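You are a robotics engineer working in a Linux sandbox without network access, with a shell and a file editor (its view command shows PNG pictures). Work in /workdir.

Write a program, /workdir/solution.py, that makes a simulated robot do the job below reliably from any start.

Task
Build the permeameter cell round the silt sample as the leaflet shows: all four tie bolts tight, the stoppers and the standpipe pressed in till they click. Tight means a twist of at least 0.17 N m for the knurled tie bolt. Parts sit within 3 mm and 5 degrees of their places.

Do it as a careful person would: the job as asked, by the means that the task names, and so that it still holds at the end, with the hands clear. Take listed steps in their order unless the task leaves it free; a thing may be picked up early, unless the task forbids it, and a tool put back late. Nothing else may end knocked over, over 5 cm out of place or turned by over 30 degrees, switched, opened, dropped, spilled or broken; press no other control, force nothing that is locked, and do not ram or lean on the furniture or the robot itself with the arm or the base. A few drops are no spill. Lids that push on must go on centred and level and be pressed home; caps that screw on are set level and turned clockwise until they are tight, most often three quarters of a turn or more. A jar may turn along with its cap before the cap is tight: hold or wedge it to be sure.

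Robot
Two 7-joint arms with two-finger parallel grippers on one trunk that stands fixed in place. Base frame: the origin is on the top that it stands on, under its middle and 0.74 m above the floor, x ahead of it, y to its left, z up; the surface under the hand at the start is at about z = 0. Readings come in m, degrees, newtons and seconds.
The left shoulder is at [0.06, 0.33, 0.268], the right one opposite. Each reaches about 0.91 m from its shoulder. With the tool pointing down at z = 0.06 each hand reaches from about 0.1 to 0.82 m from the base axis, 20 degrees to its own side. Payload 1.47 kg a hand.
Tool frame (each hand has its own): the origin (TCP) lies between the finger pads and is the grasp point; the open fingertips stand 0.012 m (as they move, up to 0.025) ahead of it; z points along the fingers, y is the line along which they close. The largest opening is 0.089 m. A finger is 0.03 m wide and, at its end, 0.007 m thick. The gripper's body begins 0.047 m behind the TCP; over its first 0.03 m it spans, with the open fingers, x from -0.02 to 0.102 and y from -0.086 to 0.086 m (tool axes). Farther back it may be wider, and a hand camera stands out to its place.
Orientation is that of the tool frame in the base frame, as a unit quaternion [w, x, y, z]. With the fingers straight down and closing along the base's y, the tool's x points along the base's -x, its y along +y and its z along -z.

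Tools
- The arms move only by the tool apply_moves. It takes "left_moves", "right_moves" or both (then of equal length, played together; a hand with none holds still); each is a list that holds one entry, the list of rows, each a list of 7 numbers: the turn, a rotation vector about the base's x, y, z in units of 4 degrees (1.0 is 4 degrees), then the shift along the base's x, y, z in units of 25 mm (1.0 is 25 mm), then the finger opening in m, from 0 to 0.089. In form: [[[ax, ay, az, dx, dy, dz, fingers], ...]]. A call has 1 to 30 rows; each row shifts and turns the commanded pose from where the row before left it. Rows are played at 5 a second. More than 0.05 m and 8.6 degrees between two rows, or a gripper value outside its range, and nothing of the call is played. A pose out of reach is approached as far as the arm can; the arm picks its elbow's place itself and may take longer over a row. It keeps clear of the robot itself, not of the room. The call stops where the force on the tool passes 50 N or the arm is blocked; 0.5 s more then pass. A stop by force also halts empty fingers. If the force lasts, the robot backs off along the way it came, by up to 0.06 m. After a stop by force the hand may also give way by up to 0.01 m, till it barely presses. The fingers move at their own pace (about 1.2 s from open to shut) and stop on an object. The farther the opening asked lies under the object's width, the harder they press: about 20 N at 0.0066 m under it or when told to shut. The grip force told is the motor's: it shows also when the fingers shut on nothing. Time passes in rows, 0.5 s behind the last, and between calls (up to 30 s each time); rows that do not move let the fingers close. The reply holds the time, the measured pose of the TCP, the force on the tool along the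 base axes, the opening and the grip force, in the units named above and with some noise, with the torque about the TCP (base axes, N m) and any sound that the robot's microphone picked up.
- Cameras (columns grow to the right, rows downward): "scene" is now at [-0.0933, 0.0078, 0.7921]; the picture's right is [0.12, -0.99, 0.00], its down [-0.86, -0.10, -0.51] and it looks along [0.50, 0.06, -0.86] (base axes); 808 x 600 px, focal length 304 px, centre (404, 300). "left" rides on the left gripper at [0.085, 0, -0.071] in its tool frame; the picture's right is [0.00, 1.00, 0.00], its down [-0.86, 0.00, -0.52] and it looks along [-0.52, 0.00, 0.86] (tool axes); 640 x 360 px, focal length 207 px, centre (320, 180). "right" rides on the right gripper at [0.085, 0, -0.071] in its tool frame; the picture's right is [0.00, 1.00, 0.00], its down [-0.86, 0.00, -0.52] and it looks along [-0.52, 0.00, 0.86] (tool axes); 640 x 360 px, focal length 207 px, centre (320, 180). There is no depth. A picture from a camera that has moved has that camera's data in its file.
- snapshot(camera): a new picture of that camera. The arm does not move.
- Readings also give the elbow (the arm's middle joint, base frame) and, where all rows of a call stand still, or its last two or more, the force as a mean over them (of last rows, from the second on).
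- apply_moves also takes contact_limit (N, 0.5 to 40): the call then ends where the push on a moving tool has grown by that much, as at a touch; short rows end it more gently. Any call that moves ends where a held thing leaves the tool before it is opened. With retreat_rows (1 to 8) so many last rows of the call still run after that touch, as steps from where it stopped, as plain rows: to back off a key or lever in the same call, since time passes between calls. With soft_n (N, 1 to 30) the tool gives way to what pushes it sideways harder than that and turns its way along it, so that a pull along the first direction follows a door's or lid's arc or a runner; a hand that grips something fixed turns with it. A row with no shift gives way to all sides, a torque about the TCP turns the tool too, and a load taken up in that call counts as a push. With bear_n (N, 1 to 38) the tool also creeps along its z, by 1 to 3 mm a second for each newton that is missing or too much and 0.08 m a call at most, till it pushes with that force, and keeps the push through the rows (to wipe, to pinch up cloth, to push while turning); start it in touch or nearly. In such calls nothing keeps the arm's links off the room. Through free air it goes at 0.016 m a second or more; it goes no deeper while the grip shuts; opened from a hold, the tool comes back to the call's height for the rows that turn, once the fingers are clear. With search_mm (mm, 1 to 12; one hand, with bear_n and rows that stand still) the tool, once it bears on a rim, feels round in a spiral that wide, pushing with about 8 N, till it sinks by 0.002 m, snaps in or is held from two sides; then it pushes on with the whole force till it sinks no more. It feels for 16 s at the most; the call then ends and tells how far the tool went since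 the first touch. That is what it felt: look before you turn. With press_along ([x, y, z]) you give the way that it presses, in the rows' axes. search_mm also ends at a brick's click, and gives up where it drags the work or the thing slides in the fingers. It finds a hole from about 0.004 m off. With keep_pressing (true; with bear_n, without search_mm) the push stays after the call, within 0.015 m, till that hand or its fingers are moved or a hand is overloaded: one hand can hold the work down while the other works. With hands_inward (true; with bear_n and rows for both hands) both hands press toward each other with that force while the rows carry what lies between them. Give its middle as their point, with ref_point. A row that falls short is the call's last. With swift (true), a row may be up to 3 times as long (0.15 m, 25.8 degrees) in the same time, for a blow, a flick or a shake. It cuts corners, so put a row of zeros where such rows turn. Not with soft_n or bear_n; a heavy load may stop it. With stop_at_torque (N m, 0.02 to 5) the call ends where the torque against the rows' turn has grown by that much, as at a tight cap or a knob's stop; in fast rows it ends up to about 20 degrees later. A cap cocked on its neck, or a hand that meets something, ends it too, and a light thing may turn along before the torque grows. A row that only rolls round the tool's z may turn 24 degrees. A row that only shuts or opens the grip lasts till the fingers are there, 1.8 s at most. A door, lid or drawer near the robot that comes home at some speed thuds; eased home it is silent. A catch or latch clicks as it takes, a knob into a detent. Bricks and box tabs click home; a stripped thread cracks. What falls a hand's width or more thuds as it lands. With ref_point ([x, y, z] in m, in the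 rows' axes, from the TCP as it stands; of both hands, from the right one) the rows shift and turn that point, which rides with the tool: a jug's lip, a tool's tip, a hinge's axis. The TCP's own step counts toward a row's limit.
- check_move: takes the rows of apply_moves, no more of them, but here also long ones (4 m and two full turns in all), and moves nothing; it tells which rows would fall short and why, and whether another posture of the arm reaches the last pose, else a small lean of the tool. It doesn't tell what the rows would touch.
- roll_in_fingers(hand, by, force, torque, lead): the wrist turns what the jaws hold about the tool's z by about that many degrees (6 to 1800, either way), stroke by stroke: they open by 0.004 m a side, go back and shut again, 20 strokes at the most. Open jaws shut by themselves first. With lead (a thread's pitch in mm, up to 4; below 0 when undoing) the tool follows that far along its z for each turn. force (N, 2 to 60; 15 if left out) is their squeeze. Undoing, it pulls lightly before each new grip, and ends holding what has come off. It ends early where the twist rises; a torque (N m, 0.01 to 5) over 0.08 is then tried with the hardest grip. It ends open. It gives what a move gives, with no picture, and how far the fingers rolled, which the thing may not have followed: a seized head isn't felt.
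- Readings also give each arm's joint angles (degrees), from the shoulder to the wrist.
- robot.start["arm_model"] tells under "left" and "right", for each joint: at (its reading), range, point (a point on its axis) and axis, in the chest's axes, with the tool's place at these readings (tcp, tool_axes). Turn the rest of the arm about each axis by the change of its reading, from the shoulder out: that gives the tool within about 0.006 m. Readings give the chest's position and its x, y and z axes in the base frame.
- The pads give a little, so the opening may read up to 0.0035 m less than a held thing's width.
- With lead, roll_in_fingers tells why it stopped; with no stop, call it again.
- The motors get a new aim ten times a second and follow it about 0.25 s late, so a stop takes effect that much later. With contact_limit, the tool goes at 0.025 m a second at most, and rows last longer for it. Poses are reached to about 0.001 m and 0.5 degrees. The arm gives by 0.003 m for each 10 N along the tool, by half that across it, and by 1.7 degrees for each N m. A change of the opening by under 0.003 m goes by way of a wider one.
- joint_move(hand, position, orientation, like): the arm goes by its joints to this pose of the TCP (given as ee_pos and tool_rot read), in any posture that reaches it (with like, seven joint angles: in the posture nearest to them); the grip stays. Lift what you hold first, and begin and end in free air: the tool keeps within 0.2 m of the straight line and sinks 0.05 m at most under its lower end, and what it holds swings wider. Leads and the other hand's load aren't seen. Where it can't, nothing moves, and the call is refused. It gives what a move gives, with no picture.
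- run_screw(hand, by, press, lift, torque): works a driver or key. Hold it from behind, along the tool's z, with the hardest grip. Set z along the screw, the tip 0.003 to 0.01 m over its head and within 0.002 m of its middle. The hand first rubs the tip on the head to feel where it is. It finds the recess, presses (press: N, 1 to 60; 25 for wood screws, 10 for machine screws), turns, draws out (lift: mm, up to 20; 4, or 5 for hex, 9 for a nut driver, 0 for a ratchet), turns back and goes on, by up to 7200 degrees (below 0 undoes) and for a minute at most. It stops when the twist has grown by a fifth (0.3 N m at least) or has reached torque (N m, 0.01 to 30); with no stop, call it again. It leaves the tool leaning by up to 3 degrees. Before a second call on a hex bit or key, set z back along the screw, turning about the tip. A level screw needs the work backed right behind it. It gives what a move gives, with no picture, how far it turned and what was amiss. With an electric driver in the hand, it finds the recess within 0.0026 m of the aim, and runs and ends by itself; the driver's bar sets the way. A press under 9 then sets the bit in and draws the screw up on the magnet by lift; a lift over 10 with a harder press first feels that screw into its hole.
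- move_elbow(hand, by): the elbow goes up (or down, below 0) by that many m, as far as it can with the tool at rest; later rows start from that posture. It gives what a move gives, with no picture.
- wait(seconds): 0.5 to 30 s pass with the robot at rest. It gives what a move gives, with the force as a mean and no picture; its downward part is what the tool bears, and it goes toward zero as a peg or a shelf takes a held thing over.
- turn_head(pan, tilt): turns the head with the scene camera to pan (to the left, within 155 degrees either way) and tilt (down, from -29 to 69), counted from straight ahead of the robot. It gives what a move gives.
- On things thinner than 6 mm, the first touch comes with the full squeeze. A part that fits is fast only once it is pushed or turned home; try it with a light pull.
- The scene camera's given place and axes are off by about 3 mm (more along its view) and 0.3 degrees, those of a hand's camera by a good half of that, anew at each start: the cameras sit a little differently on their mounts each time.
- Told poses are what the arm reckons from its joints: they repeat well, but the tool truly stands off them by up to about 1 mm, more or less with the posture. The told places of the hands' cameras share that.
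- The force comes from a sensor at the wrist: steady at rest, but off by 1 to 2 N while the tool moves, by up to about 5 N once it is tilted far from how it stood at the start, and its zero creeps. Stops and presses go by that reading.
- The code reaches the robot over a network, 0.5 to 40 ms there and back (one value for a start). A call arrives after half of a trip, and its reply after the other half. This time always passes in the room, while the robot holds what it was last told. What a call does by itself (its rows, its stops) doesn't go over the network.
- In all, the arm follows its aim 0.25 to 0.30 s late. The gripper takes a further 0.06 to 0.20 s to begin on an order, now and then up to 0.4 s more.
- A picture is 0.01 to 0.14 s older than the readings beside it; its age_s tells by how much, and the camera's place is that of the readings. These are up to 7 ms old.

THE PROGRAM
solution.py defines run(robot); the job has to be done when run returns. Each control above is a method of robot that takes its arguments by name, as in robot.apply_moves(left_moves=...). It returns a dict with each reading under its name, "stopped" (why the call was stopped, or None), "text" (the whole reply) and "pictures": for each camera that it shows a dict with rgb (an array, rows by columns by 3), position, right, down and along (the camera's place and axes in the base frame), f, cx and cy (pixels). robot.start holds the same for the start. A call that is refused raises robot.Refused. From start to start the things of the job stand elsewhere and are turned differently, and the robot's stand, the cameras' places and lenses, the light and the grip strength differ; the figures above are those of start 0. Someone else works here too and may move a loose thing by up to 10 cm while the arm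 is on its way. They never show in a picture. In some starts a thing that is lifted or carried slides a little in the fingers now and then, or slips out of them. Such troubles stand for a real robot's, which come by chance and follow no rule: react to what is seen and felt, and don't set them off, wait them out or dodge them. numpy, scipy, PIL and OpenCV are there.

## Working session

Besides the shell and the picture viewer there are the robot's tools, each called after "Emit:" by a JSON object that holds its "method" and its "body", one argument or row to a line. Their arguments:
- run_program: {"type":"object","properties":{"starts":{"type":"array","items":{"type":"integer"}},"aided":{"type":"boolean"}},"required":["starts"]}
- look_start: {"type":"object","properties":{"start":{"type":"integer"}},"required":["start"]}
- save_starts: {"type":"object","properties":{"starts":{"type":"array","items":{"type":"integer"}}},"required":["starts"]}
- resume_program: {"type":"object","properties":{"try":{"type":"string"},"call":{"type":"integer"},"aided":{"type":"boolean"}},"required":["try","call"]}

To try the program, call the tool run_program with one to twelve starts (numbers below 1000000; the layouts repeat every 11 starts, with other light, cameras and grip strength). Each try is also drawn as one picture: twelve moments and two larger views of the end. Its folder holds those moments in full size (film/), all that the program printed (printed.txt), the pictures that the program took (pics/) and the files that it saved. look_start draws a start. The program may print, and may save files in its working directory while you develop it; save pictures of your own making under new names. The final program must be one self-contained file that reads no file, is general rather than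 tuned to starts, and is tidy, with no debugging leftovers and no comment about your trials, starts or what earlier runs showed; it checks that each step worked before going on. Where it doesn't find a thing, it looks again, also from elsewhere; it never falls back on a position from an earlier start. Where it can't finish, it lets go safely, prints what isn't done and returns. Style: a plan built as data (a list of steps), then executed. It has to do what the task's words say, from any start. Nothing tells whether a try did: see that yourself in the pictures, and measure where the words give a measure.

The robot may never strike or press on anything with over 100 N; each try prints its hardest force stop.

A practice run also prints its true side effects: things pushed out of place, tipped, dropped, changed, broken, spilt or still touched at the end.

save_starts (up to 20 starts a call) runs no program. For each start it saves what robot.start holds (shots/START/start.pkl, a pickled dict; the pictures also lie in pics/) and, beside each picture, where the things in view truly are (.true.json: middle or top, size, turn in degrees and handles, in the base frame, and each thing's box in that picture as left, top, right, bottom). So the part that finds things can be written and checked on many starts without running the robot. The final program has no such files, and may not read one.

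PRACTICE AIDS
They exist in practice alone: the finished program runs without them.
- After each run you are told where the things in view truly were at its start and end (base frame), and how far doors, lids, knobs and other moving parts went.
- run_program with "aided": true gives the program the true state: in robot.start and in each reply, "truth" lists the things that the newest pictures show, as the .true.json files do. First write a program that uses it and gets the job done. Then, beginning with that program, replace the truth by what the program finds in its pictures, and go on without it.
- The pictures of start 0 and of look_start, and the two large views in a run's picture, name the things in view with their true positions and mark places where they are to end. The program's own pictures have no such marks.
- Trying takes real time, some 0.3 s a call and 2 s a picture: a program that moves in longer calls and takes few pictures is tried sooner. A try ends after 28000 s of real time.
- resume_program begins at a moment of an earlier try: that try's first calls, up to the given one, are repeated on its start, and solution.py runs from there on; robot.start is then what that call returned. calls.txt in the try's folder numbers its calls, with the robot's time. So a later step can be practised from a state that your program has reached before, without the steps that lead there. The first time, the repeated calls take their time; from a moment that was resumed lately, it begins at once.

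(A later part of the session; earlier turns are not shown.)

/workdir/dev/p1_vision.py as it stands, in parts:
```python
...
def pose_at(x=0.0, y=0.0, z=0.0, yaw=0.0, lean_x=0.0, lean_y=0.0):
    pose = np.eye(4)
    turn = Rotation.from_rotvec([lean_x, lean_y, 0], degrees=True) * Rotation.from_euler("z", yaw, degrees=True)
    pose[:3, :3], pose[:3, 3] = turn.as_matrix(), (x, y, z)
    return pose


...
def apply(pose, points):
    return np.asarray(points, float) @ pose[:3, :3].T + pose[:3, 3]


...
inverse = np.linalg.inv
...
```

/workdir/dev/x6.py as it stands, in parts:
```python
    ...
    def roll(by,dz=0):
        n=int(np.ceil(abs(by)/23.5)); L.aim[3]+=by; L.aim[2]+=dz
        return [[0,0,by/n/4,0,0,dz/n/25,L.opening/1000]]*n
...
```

View /workdir/runs/018_start27/film.png

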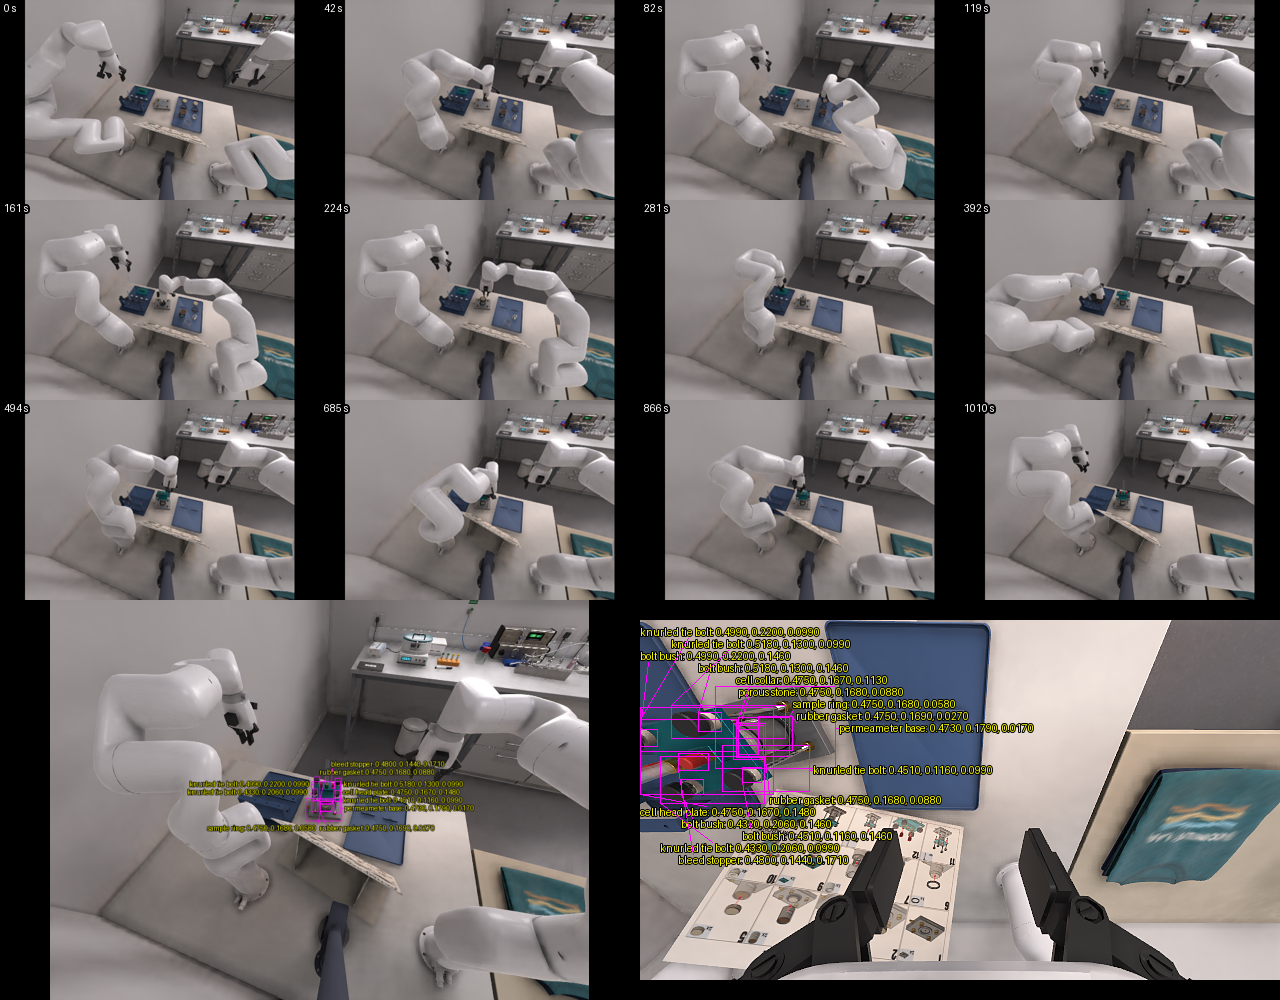

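```bash
cd /workdir/runs; f(){ sed 's/np.float64//g; s/array//g; s/  */ /g'; }; echo == 22; awk '/STEP put a gasket/{c++} c==1' 018_start22/trace.txt | f | cut -c1-210; awk '/STEP put a gasket/{c++} c>=2' 018_start22/trace.txt | grep -E "close look|contact_limit|inventory rubber" | f | cut -c1-200; echo == 23; awk '/STEP lay the upper/{c++} c>=1' 018_start23/trace.txt | grep -E '#' | grep -v inventory | f | cut -c1-150 | head -70
```

```text
== 22
 # STEP put a gasket round the lower stone
47 t97 r apply 15 [537.7, -286.4, 94.9, 264.8, 0.1, 0.1] F [0.4, -0.3, 0.0] Tz 0.0 w 18.5 g 0.0 
48 snap right pic 17
 # close look rubber gasket [((0.69), ([ 514.25, -283.78, 12. , 0. ]), 1.4)] (([ 538.23, -286.77, 39.21, -94.84, 0. , 0. ]), 0.0)
49 t98 r apply 2 [536.4, -285.5, 49.7, 265.4, 0.1, 0.1] F [0.2, 0.0, -0.1] Tz 0.0 w 18.5 g 0.0 
50 t98 r apply 1 [537.9, -286.0, 49.6, 265.4, 0.2, -0.0] F [0.4, -0.1, -0.1] Tz 0.0 w 18.5 g 0.0 
51 t99 r apply 1 [538.0, -286.0, 49.7, 265.4, 0.2, -0.0] F [0.4, -0.3, 0.0] Tz 0.0 w 18.5 g 0.0 
52 t100 r apply 3 {'contact_limit': 4} [537.7, -286.0, 38.9, 265.2, 0.1, 0.1] F [0.3, -0.4, 0.1] Tz -0.01 w 18.5 g 0.1 
53 t102 r apply 1 [537.7, -286.0, 38.7, 265.2, 0.2, -0.0] F [0.4, -0.4, 0.2] Tz 0.0 w 11.2 g 16.8 
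54 snap right pic 18
 # taken [ -0.19 -23.1 -26.7 0.12 0. -0.16] 11.2 pictured [-0.59 -0.47 1.05 0. -0. -0.75] 0.74 0.77
55 t103 r apply 3 [536.7, -286.7, 64.7, 265.2, 0.2, -0.0] F [0.6, -0.5, -0.1] Tz -0.01 w 11.2 g 16.9 
56 t105 r apply 16 [519.5, -225.2, 107.3, 241.8, -0.1, 0.4] F [-0.3, -0.1, 0.4] Tz 0.0 w 6.4 g 0.0 stopped in row 8 (right hand): the held thing left the tool; the comma
57 t106 r apply 1 [520.7, -227.6, 107.0, 241.8, -0.1, 0.4] F [0.4, -0.4, -0.2] Tz 0.0 w 18.5 g 0.0 
58 t107 r apply 2 [520.6, -227.0, 125.9, 241.8, -0.1, 0.2] F [0.6, -0.3, -0.1] Tz -0.01 w 18.5 g 0.0 
 # inventory rubber gasket [(0.86), (0.54), 0.0]
 # inventory rubber gasket [(0.87), (0.67), (0.12)]
 # close look rubber gasket [((0.42), ([ 456.28, -217.05, 4. , 0. ]), 1.8)] (([ 477.49, -218.89, 31.21, -94.84, 0. , 0. ]), 0.0)
93 t194 r apply 3 {'contact_limit': 4} [480.2, -218.9, 36.2, 265.1, 0.0, -0.0] F [0.7, -0.4, 0.7] Tz 0.0 w 18.5 g 0.2 stopped in row 3 (right hand): the force on the tool changed by as muc
 # inventory rubber gasket [(0.88), (0.53), 0.0]
 # inventory rubber gasket [(0.87), (0.67), (0.23)]
 # close look rubber gasket [((0.4), ([ 455.52, -217.21, 4. , 0. ]), 1.0)] (([ 477.56, -219.01, 31.21, -94.84, 0. , 0. ]), 0.0)
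 # inventory rubber gasket [(0.87), (0.57), 0.0]
 # inventory rubber gasket [(0.86), (0.67), (0.14)]
 # close look rubber gasket [((0.42), ([ 455.89, -217.44, 4. , 0. ]), 1.5)] (([ 477.49, -218.97, 31.21, -94.84, 0. , 0. ]), 0.0)
163 t371 r apply 3 {'contact_limit': 4} [478.7, -220.1, 36.1, 265.1, 0.2, -0.0] F [0.8, -0.6, 0.6] Tz 0.0 w 18.5 g 0.1 stopped in row 3 (right hand): the force on the tool changed by as muc
== 23
 # STEP lay the upper stone on the sample
 # close look porous stone [((0.75), ([ 589.81, -365.01, 4. , 0. ]), 0.4)] (([ 589.68, -365.4 , 32.94, -172.5 , 0. , 0. ]), 0.0)
 # taken [ -0.16 -0. -29.1 0.01 -0. 0.34] 43.1 pictured [ 0.57 -0.19 -0.12 0. -0. -0.35] 0.98 0.78
 # load [-0.4 0.22 -3.24 0. -0. 1.9 ] 0.64 0.8
 # cell base [ 510.05 -40.89 0.07 -115.7 ] [-0.2 -0.14 0.01 -0.02] 1.0 0.75
 # lined up [-0.16 -0.2 14.6 ]
 # lowered True 3.2 [-0.5 0.4 0.9]
 # lowered True 3.4 [1.9 0.6 0.9]
 # lowered True 3.1 [-0.3 0.6 1.1]
 # lowered True 3.2 [-0.1 1.1 1.1]
 # lowered True 3.1 [-0.6 0.2 0.7]
 # lowered True 3.3 [1.8 1.1 1.2]
 # lowered True 3.0 [-0.5 0. 0.8]
 # lowered True 3.0 [-0.1 2.8 1. ]
 # lowered True 2.9 [-0.5 0.2 0.7]
 # STEP lay the upper stone on the sample
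 # load [ 1.13 -0.27 -4.57 0. 0. 1.4 ] 0.69 0.82
 # cell base [ 510.05 -40.9 0.08 -115.7 ] [0. 0. 0. 0.] 1.0 0.75
 # lined up [-0.17 -0.1 14.4 ]
 # lowered True 3.1 [-0.1 0.3 0.7]
 # lowered True 3.2 [-0.3 0.4 0.8]
 # lowered True 3.2 [-0.3 0.1 0.7]
 # lowered True 2.8 [-0.9 0.5 1.3]
 # lowered True 2.8 [-0.6 -0.1 1. ]
 # lowered True 3.1 [1.9 0.4 0.8]
 # lowered True 2.8 [-0.7 0.2 1.1]
 # lowered True 2.7 [-0.6 2.7 1.3]
 # lowered True 2.7 [-0.6 0. 0.8]
 # STEP lay the upper stone on the sample
 # load [-0.21 0.05 -3.03 0. -0. 2.21] 0.64 0.82
 # cell base [ 510.12 -40.83 0.08 -115.7 ] [-0.09 0.03 0.01 -0.01] 1.0 0.75
 # lined up [-0.43 1.24 14.9 ]
 # lowered True 2.8 [-0.3 0.2 0.7]
 # lowered True 2.8 [-0.7 0.3 0.9]
 # lowered True 5.0 [-1. -0.3 0.3]
 # lowered True 2.7 [-0.3 0.3 0.8]
 # lowered True 4.7 [-0.1 -1.7 -0.7]
 # lowered True 6.1 [ 0.3 -0.2 0.4]
 # lowered True 2.3 [-0.5 -0.2 0.7]
 # placed porous stone [-0.66 0.46 0. 0. ] 0.75 1.0 [-0.9 0.89 0.7 0. 0.71 1.32] 0.78
 # STEP put a gasket round the upper stone
 # close look rubber gasket [((0.68), ([ 511.17, -360.82, 12. , 0. ]), 0.6)] (([ 534.69, -362.39, 39.21, -92.96, 0. , 0. ]), 0.0)
 # STEP put a gasket round the upper stone
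 # close look rubber gasket [((0.67), ([ 511.01, -359.88, 12. , 0. ]), 0.7)] (([ 534.59, -361.6 , 39.21, -92.96, 0. , 0. ]), 0.0)
 # taken [ -0.4 -23.1 -27.2 0.01 0. 0.16] 11.6 pictured [ 0.48 -0.47 -0.71 0. -0. -0.59] 0.82 0.75
 # STEP put a gasket round the upper stone
 # close look rubber gasket [((0.67), ([ 510.72, -358.91, 12. , 0. ]), 0.7)] (([ 534.29, -360.59, 39.21, -92.96, 0. , 0. ]), 0.0)
 # STEP put a gasket round the upper stone
 # close look rubber gasket [((0.69), ([ 510.87, -357.59, 12. , 0. ]), 1.0)] (([ 534.71, -359.38, 39.21, -92.96, 0. , 0. ]), 0.0)
 # taken [ 0. -23.1 -27.57 -0.01 0. 0. ] 11.2 pictured [-0.26 -0.19 -0.18 0. 0. -0.43] 0.8 0.74
 # load [ 0.75 -0.3 -0.16 0. -0. -0.39] 0.88 0.75
 # cell base [ 510.19 -40.97 0.09 -115.67] [0.09 0.13 0.01 0.03] 1.0 0.75
 # lined up [-0.35 -0.03 17.74]
 # lowered True 6.2 [-0.5 -0.5 1.8]
 # placed rubber gasket [-0.52 -0.28 -0.09 0. ] 0.78 0.92 [-0.37 -1.01 -1.68 0. 0.14 -0.3 ] 0.82
 # probed 0.3
 # STEP stand the spring on the stone
 # close look cell spring [((0.72), ([ 429.45, -357.27, 4. , 0. ]), 0.3)] (([ 429.6 , -357.55, 36.41, -172.5 , 0. , 0. ]), 0.0)
 # taken [ -0.45 -0. -33.3 -0.07 0. -0.01] 33.300000000000004 pictured [ 0.6 0.06 -0.59 0. 0. -0.64] 0.87 0.64
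 # load [ 0.7 0.19 -0.84 0. -0. -0.47] 0.64 0.67
 # cell base [ 510.18 -40.94 0.09 -115.67] [-0.03 -0.02 0.01 0. ] 1.0 0.75
 # lined up [ 0.36 0.06 10.6 ]
 # lowered True -0.5 [ 0.2 -0.3 0.8]
 # placed cell spring [-0.84 0.89 -0.02 0. ] 0.62 1.0 [-0.46 -0.06 -1.51 0. -1.6 -0.63] 0.69
 # STEP lower the collar over the spring
 # close look cell collar [((0.68), ([ 354.37, -301.23, 4. , 0. ]), 0.4)] (([ 354.6 , -301.49, 41.23, -172.5 , 0. , 0. ]), 0.0)
 # taken [ 0.51 -0. -37.7 -0.02 0. -0.22] 56.800000000000004 pictured [ 0.23 -0.47 -0.21 0. 0. -0.31] 0.74 0.89
 # load [-2.39 -0.13 -0.14 0. -0. 1.05] 0.3 0.89
 # cell base [ 510.21 -41.03 0.1 -115.68] [ 0.07 0.06 0.01 -0.01] 1.0 0.75
 # lined up [-0.03 0.1 48.2 ]
```

```bash
cd /workdir/runs; f(){ sed 's/np.float64//g; s/array//g; s/  */ /g'; }; echo == 27; awk '/STEP put a gasket/{c++} c==1' 018_start27/trace.txt | f | cut -c1-170;  echo == 23; awk '/STEP put a gasket round the upper/{c++} c>=1 && c<=3' 018_start23/trace.txt | grep -A7 "close look"| f | cut -c1-190
```

```text
== 27
 # STEP put a gasket round the lower stone
45 t98 r apply 25 [522.7, -29.5, 94.4, 270.3, 0.2, 0.2] F [0.0, 0.2, 0.0] Tz 0.01 w 18.9 g 0.0 
46 snap right pic 17
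 # close look rubber gasket [((0.73), ([499.31, -29.67, 12. , 0. ]), 1.1)] (([523.51, -29.72, 39.21, -89.54, 0. , 0. ]), 0.0)
47 t100 r apply 2 [521.9, -29.9, 50.1, 270.2, 0.1, 0.1] F [0.1, 0.3, 0.2] Tz 0.02 w 18.9 g 0.0 
48 t100 r apply 1 [522.3, -28.5, 49.6, 270.2, 0.1, 0.1] F [-0.2, 0.2, 0.1] Tz 0.01 w 18.9 g 0.0 
49 t101 r apply 1 [522.5, -29.8, 49.5, 270.2, 0.1, 0.1] F [0.0, 0.3, 0.2] Tz 0.0 w 18.9 g 0.0 
50 t102 r apply 3 {'contact_limit': 4} [522.8, -30.0, 39.4, 270.3, 0.2, 0.2] F [-0.1, 0.2, 0.2] Tz 0.01 w 18.9 g 0.1 
51 t103 r apply 1 [522.8, -29.7, 39.2, 270.3, -0.2, -0.0] F [-0.2, 0.2, 0.2] Tz 0.01 w 4.8 g 0.1 
52 t105 r apply 1 [522.8, -29.7, 39.2, 270.3, -0.2, -0.0] F [0.2, 0.2, 0.1] Tz 0.0 w 18.9 g 0.1 
53 t106 r apply 2 [522.7, -30.2, 59.4, 270.3, -0.2, -0.1] F [0.0, 0.2, 0.0] Tz 0.0 w 18.9 g 0.0 
== 23
 # close look rubber gasket [((0.68), ([ 511.17, -360.82, 12. , 0. ]), 0.6)] (([ 534.69, -362.39, 39.21, -92.96, 0. , 0. ]), 0.0)
166 t239 r apply 2 [534.6, -362.1, 49.7, 266.8, 0.2, -0.0] F [-0.4, -0.2, 0.4] Tz 0.01 w 18.4 g 0.1 
167 t240 r apply 3 {'contact_limit': 4} [534.4, -361.8, 39.8, 266.8, 0.1, -0.1] F [-0.2, -0.1, 0.3] Tz 0.01 w 18.4 g 0.0 
168 t241 r apply 1 [534.4, -361.8, 39.7, 267.2, 0.1, -0.1] F [-0.3, -0.1, 0.3] Tz 0.01 w 7.2 g 0.1 
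169 t242 r apply 1 [534.4, -361.8, 39.7, 267.2, 0.1, -0.1] F [-0.4, -0.3, 0.4] Tz 0.01 w 19.2 g 0.0 
170 t243 r apply 2 [535.2, -361.6, 59.9, 267.2, 0.1, -0.1] F [-0.3, -0.1, 0.1] Tz 0.01 w 19.2 g 0.1 
 # STEP put a gasket round the upper stone
171 t247 r apply 18 [560.5, -280.5, 219.5, 179.9, -0.2, 0.0] F [-0.5, 0.0, 0.1] Tz 0.01 w 19.2 g 0.1 
--
 # close look rubber gasket [((0.67), ([ 511.01, -359.88, 12. , 0. ]), 0.7)] (([ 534.59, -361.6 , 39.21, -92.96, 0. , 0. ]), 0.0)
187 t280 r apply 2 [533.6, -361.2, 49.6, 267.0, -0.2, 0.0] F [-0.3, 0.0, 0.5] Tz 0.01 w 19.2 g 0.1 
188 t281 r apply 1 [534.6, -360.4, 49.7, 267.0, -0.2, 0.0] F [-0.3, 0.0, 0.3] Tz 0.0 w 19.2 g 0.0 
189 t281 r apply 1 [533.3, -361.7, 49.5, 267.0, -0.2, 0.0] F [-0.3, 0.1, 0.4] Tz 0.01 w 19.2 g 0.0 
190 t283 r apply 3 {'contact_limit': 4} [533.7, -361.4, 39.4, 267.0, -0.2, 0.0] F [-0.1, -0.1, 0.4] Tz 0.01 w 19.2 g 0.1 
191 t284 r apply 1 [533.7, -361.4, 39.2, 267.0, -0.2, 0.0] F [-0.3, -0.1, 0.4] Tz 0.01 w 11.6 g 14.1 
192 snap right pic 39
 # taken [ -0.4 -23.1 -27.2 0.01 0. 0.16] 11.6 pictured [ 0.48 -0.47 -0.71 0. -0. -0.59] 0.82 0.75
--
 # close look rubber gasket [((0.67), ([ 510.72, -358.91, 12. , 0. ]), 0.7)] (([ 534.29, -360.59, 39.21, -92.96, 0. , 0. ]), 0.0)
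212 t324 r apply 2 [534.0, -360.5, 50.1, 267.0, -0.1, 0.1] F [-0.5, -0.1, 0.6] Tz 0.01 w 18.4 g 0.0 
213 t324 r apply 1 [533.8, -360.5, 50.4, 267.0, -0.2, 0.0] F [-0.5, -0.2, 0.8] Tz 0.02 w 18.4 g 0.1 
214 t326 r apply 3 {'contact_limit': 4} [533.5, -359.9, 39.8, 266.9, -0.2, 0.0] F [-0.3, -0.3, 0.5] Tz 0.01 w 18.4 g 0.1 
215 t327 r apply 1 [533.5, -359.9, 39.7, 267.0, -0.2, 0.0] F [-0.5, -0.1, 0.5] Tz 0.01 w 6.8 g 0.0 stopped in row 1 (right hand): the held thing left the tool; the comma
216 t328 r apply 1 [533.5, -359.9, 39.7, 266.9, -0.2, 0.0] F [-0.2, 0.0, 0.4] Tz 0.01 w 18.8 g 0.1 
217 t329 r apply 2 [533.6, -359.9, 59.0, 267.0, -0.2, 0.0] F [-0.4, -0.3, 0.5] Tz 0.01 w 18.8 g 0.0 
```

```bash
cd /workdir/dev; cat > t_slip.py <<'E'
from t_bundle import *
import sys
for run in sys.argv[1:]:
    D=pickle.load(open(f'../runs/{run}/log.pkl','rb')); print('==',run); cur=None; out=[]; last=D['start']
    for n,name,kw,r in D['log']:
        if name!='snapshot': last=r
        for side in ('left','right'):
            if name=='apply_moves' and side+'_moves' not in kw: continue
            if name=='snapshot' and kw['camera']!=side: continue
            if name=='roll_in_fingers': continue
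            if last[side+'_gripper_force']<4:
                if cur: print(cur,' '.join(out)); cur=None; out=[]
                continue
            P=pose_at(*1000*np.array(last[side+'_ee_pos'])); P[:3,:3]=Rotation.from_quat(np.roll(last[side+'_tool_rot'],-1)).as_matrix()*[-1,1,-1]
            T=r.get('truth') or []
            best=None
            for t in T:
                q=apply(inverse(P),1000*np.array(t['centre'])); top=q[2]+500*t['size'][2]
                if np.hypot(*q[:2])<(30 if 'gasket' in t['name'] else 9) and top>-30 and (best is None or top>best[0]): best=(top,t,q)
            if best and (cur is None or cur.endswith(best[1]['name'])):
                cur=cur or '%d g%.0f %s'%(n,last[side+'_gripper_force'],best[1]['name']); q=best[2]
                key=(q,best[1]['tilt'])
                if not out or abs(q-prev[0]).max()>1.3 or abs(key[1]-prev[1])>1: out.append('%d:(%.1f,%.1f,%.1f)t%s'%(n,*q,key[1])); prev=key
E
python3 t_slip.py 018_start22 018_start23 018_start27 018_start28 | cut -c1-260
```

```text
== 018_start22
35 g13 porous stone 35:(0.5,0.6,-22.4)t0
53 g17 rubber gasket 53:(0.0,-23.8,-23.7)t3
== 018_start23
35 g14 porous stone 35:(0.7,0.6,-21.9)t0
51 g14 rubber gasket 51:(0.7,-23.6,-23.9)t1
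68 g22 sample ring 68:(0.3,-0.1,-19.7)t0 71:(0.4,0.7,-22.6)t1
98 g14 porous stone 98:(0.7,0.1,-22.1)t0 101:(0.6,-0.1,-26.6)t0 149:(0.9,0.6,-25.1)t0
191 g14 rubber gasket 191:(0.8,-23.7,-24.2)t1
238 g14 rubber gasket 238:(0.4,-23.6,-24.6)t2
258 g10 cell spring 258:(-0.0,-0.3,-16.3)t0
274 g18 cell collar 274:(0.9,0.2,-15.7)t0 277:(0.7,0.2,-22.8)t0 342:(0.8,0.1,-21.4)t0 363:(0.9,-0.5,-24.8)t0
== 018_start27
35 g13 porous stone 35:(-0.5,-0.9,-21.4)t0 38:(0.2,0.5,-22.0)t0
72 g16 rubber gasket 72:(-0.8,-23.9,-23.8)t2 75:(0.0,-22.8,-24.1)t0
91 g24 sample ring 91:(-0.4,-0.9,-20.2)t0
108 g13 porous stone 108:(0.3,-1.3,-22.3)t0
124 g14 rubber gasket 124:(-1.0,-23.5,-24.5)t0 127:(0.8,-23.5,-24.5)t1
143 g10 cell spring 143:(-0.4,-0.2,-15.0)t0
159 g21 cell collar 159:(-0.9,0.0,-14.8)t0
176 g28 cell head plate 176:(-1.9,0.7,-23.8)t0 179:(0.2,-1.0,-27.9)t0
193 g16 bolt bush 193:(0.3,-0.2,-25.2)t0
210 g16 bolt bush 210:(-0.1,-0.1,-24.4)t0
226 g16 bolt bush 226:(1.0,-1.3,-24.6)t0 231:(0.2,0.2,-24.9)t0
246 g16 bolt bush 246:(-0.1,-0.7,-25.4)t0 252:(-1.9,0.4,-25.8)t1
266 g22 knurled tie bolt 266:(0.2,-1.1,-83.8)t0
285 g22 knurled tie bolt 285:(0.6,-1.8,-83.8)t0 293:(-1.9,-1.3,-82.7)t2
304 g22 knurled tie bolt 304:(1.6,-1.0,-83.6)t0 310:(0.0,-0.7,-84.1)t0
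== 018_start28
35 g12 porous stone 35:(-0.7,0.2,-21.7)t0 38:(-0.5,-0.8,-25.9)t0 41:(-0.5,0.7,-26.2)t0 49:(-0.4,-0.5,-24.6)t0 64:(-0.6,0.5,-24.0)t2
74 g17 rubber gasket 74:(-0.0,-23.2,-23.7)t0
93 g26 sample ring 93:(-0.4,-0.2,-19.8)t0 101:(1.1,-0.5,-19.8)t0
110 g13 porous stone 110:(0.1,0.3,-21.9)t0
127 g16 rubber gasket 127:(-0.2,-23.3,-23.8)t0
147 g10 cell spring 147:(-0.5,0.1,-16.0)t0
164 g20 cell collar 164:(-1.2,-0.1,-15.5)t0
215 g26 cell head plate 215:(-0.4,0.7,-23.0)t0
268 g15 bolt bush 268:(-0.8,-0.1,-23.3)t0
321 g15 bolt bush 321:(-0.7,0.5,-24.3)t0
337 g15 bolt bush 337:(-0.5,-0.2,-23.3)t0
351 g15 bolt bush 351:(-0.4,0.2,-23.3)t0
367 g20 knurled tie bolt 367:(-2.9,0.1,-79.6)t0
386 g23 knurled tie bolt 386:(1.1,0.9,-83.7)t0
401 g20 knurled tie bolt 401:(0.6,-0.3,-84.2)t0
418 g20 knurled tie bolt 418:(0.8,-0.3,-84.2)t0
```

```bash
cd /workdir/runs; f(){ sed 's/np.float64//g; s/array//g; s/  */ /g'; }; echo == 23; awk '/STEP lower the collar/{c++} c==1' 018_start23/trace.txt | grep '#' | f | cut -c1-150 | tail -10; echo == 28; grep '#' 018_start28/trace.txt | grep -vE "inventory|stroke|lined" | f | cut -c1-130 | awk '/STEP put the head/{c++} c>=1' | grep -vE "taken| load" | head -120
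```

```text
== 23
 # lined up [-0.03 0.1 48.2 ]
 # lowered True 6.9 [-1.2 -0.7 1.5]
 # lowered True 7.0 [-1.2 -0.6 1.1]
 # lowered True 6.8 [-0.9 -0.5 1.1]
 # lowered True 6.8 [-0.8 -0.1 0.9]
 # lowered True 6.9 [-1. -0.8 0.8]
 # lowered True 6.7 [-0.6 -0.5 0.8]
 # lowered True 8.6 [-0.3 0. -0.1]
 # lowered True 8.0 [-0.6 0.3 -0.1]
 # lowered True 6.7 [-0.4 0.1 1.2]
== 28
 # STEP put the head plate on
 # close look head plate [] (([576.23, 367.92, 46.46, -94.09, 0. , 0. ]), 0.0)
 # STEP put the head plate on
 # close look head plate [((0.64), ([575.79, 367.53, 4. , 85.98]), 0.6)] (([575.99, 368.05, 46.46, -94.02, 0. , 0. ]), 0.0)
 # cell base [ 485.52 46.74 0.09 -123.42] [-0.37 0.05 0.01 -0.29] 1.0 0.51
 # lowered True -1.1 [-0.6 0.1 -2.3]
 # placed head plate [-0.57 -0.03 -0.13 0.26] 0.81 0.77 [ 0.2 -0.01 -1.01 0.24 0.18 -0.35] 0.89
 # STEP set in bush 1
 # close look bolt bush [((0.49), ([477.81, 292.67, 0. , 0. ]), 1.6)] (([ 479.41, 292.67, 32. , -172.5 , 0. , 0. ]), 0.0)
 # STEP set in bush 1
 # close look bolt bush [((0.73), ([480.02, 292.98, 4. , 0. ]), 0.5)] (([ 480.54, 292.94, 36. , -172.5 , 0. , 0. ]), 0.0)
 # cell head plate [ 485.95 47.69 130.99 -123.16] [-0.47 -0.13 0.12 -0.01] 0.84 0.77
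 # lowered True 2.2 [-0.9 0. 0.2]
 # placed bolt bush [-0.83 -0.54 0. 0. ] 0.79 1.0 [-0.85 -0.5 0.19 0. 0.61 -0.49] 0.79
 # STEP set in bush 2
 # close look bolt bush [((0.53), ([481.67, 346.19, 0. , 0. ]), 2.1)] (([ 483.37, 347.49, 32. , -172.5 , 0. , 0. ]), 0.0)
 # STEP set in bush 2
 # close look bolt bush [((0.73), ([483.61, 346.73, 4. , 0. ]), 0.6)] (([ 484.24, 346.75, 36. , -172.5 , 0. , 0. ]), 0.0)
 # cell head plate [ 485.83 47.45 130.94 -123.32] [ 0.27 0.04 -0.05 -0.16] 0.85 0.86
 # lowered False -0.3 [-0.9 0.2 0.1]
 # placed bolt bush [0.28 0.55 0. 0. ] 0.97 1.0 [ 0.19 0.4 -0.04 0. -0.76 0.44] 0.97
 # STEP set in bush 3
 # close look bolt bush [((0.73), ([487.37, 400.56, 4. , 0. ]), 0.9)] (([ 488.17, 400.91, 36. , -172.5 , 0. , 0. ]), 0.0)
 # cell head plate [ 485.82 47.85 130.45 -123.31] [-0.33 -0.23 -0.49 0.01] 0.91 0.53
 # lowered False 0.6 [-1.1 -0.3 0.3]
 # placed bolt bush [-1.13 0.78 0.01 0. ] 1.0 1.0 [-1.39 1.11 1.21 0. -1.12 -0.89] 1.0
 # STEP set in bush 4
 # close look bolt bush [((0.75), ([491.19, 454.18, 4. , 0. ]), 1.3)] (([ 492.08, 455.12, 36. , -172.5 , 0. , 0. ]), 0.0)
 # cell head plate [ 486.16 47.64 130.9 -122.76] [-0.02 0.4 0.45 0.55] 0.95 0.59
 # lowered True 2.4 [-0.7 0.4 0.7]
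 # placed bolt bush [ 0.48 -2.3 0.01 0. ] 0.58 1.0 [-0.25 -1.01 2.97 0. 0.43 -0.28] 0.66
 # STEP put in bolt 1
 # close look tie bolt [((0.57), ([344.74, 302.57, 0. , 0. ]), 1.8)] (([ 342.9 , 302.65, 157.89, -180. , 0. , 0. ]), (0.0357815934
 # cell head plate [ 485.78 47.66 129.73 -122.92] [ 0.19 -0.33 -1.17 -0.17] 0.9 0.68
 # lowered False -1.8 [-0.8 -0.1 0.1]
 # STEP start bolt 1
 # STEP put in bolt 2
 # close look tie bolt [((0.65), ([351.35, 356.07, 4. , 0. ]), 0.5)] (([ 351.75, 356.38, 161.89, -187.5 , 0. , 0. ]), (0.120522345
 # cell head plate [ 486.37 47.35 130.26 -122.69] [-0.05 0.66 0.53 0.23] 0.92 0.68
 # lowered True 0.0 [ 0.6 -1.7 0. ]
 # STEP start bolt 2
 # STEP put in bolt 3
 # close look tie bolt [((0.66), ([355.29, 410.18, 4. , 0. ]), 0.7)] (([ 355.84, 409.81, 161.89, -180. , 0. , 0. ]), (0.0497630058
 # cell head plate [ 485.1 47.39 129.05 -122.77] [ 0.65 -1.09 -1.21 -0.08] 0.9 0.52
 # lowered True 0.2 [ 3.8 -1.9 -2.6]
 # STEP start bolt 3
 # STEP put in bolt 4
 # close look tie bolt [((0.6), ([359.16, 463.95, 4. , 0. ]), 0.5)] (([ 359.31, 463.48, 161.89, -172.5 , 0. , 0. ]), 0.0)
 # cell head plate [ 486.4 47.54 130.15 -122.51] [-0.83 1.01 1.1 0.27] 0.98 0.59
 # lowered True -0.0 [-0.5 0.4 0.9]
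 # STEP start bolt 4
 # STEP run down bolt 1
 # STEP run down bolt 2
 # STEP run down bolt 3
 # STEP run down bolt 4
 # STEP tighten bolt 1
 # tightened 494.0 the twist at the wrist rose to the torque asked for 24.0
 # STEP tighten bolt 2
 # tightened 28.0 the twist at the wrist rose to the torque asked for 28.5
 # STEP tighten bolt 3
 # tightened 720.0 None 28.1
 # STEP tighten bolt 3
 # tightened 317.0 the twist at the wrist rose to the torque asked for 27.3
 # STEP tighten bolt 4
 # tightened 720.0 None 26.9
 # STEP tighten bolt 4
 # tightened 425.0 the twist at the wrist rose to the torque asked for 25.7
 # STEP go over bolt 1
 # tightened 19.0 the twist at the wrist rose to the torque asked for 24.0
 # STEP go over bolt 2
 # tightened 360.0 None 27.5
 # STEP go over bolt 2
 # tightened 53.0 the twist at the wrist rose to the torque asked for 27.4
 # STEP go over bolt 3
 # tightened 1.0 the twist at the wrist rose to the torque asked for 27.3
 # STEP go over bolt 4
 # tightened 1.0 the twist at the wrist rose to the torque asked for 25.7
 # STEP press in the first stopper
 # close look stopper [((0.75), ([421.92, 317.68, 4. , 0. ]), 1.0)] (([ 420.96, 318.07, 39.97, -172.5 , 0. , 0. ]), 0.0)
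 # STEP press in the first stopper
 # close look stopper [((0.75), ([423.09, 317.8 , 8. , 0. ]), 0.4)] (([ 422.7 , 317.71, 43.97, -172.5 , 0. , 0. ]), 0.0)
 # cell head plate [ 485. 46.45 130.49 -123.03] [ 1.67 -0.59 0.34 -0.52] 0.88 0.34
 # lowered True 4.2 [ 0.9 -3.1 -1.3]
 # placed stopper [1.59 0.5 0.01 0. ] 0.86 1.0 [-0.11 1.13 2.27 0. -0.43 1.46] 0.95
 # STEP press in the second stopper
 # close look stopper [((0.75), ([427.08, 376.99, 8. , 0. ]), 0.8)] (([ 427.18, 377.82, 43.97, -232.5 , 0. , 0. ]), (61.2861661445
 # cell head plate [ 485.31 46.4 132.38 -123.18] [-0.12 0.29 1.9 -0.15] 0.84 0.45
 # lowered True 2.6 [-1.5 -0.9 0.7]
 # pressed 7 True [ 0.32 -0.51 0.6 ] [-3. -0.5 6.5]
 # placed stopper [1.29 0.17 0.01 0. ] 1.0 1.0 [-0.08 0.61 1.85 0. -0.82 1.1 ] 1.0
 # STEP press in the standpipe
 # close look standpipe [((0.57), ([431.22, 437.32, 8. , 0. ]), 0.6)] (([ 431.3 , 437.87, 132.92, -172.5 , 0. , 0. ]), 0.0)
 # cell head plate [ 484.74 46.8 131.13 -123.25] [-0.02 -0.7 -1.25 -0.08] 0.78 0.48
 # lowered True 2.1 [ 3. -4.6 -2.3]
 # placed standpipe [1.71 1.37 0. 0. ] 0.63 1.0 [0.45 1.18 0.08 0. 1.43 2.41] 0.73
```

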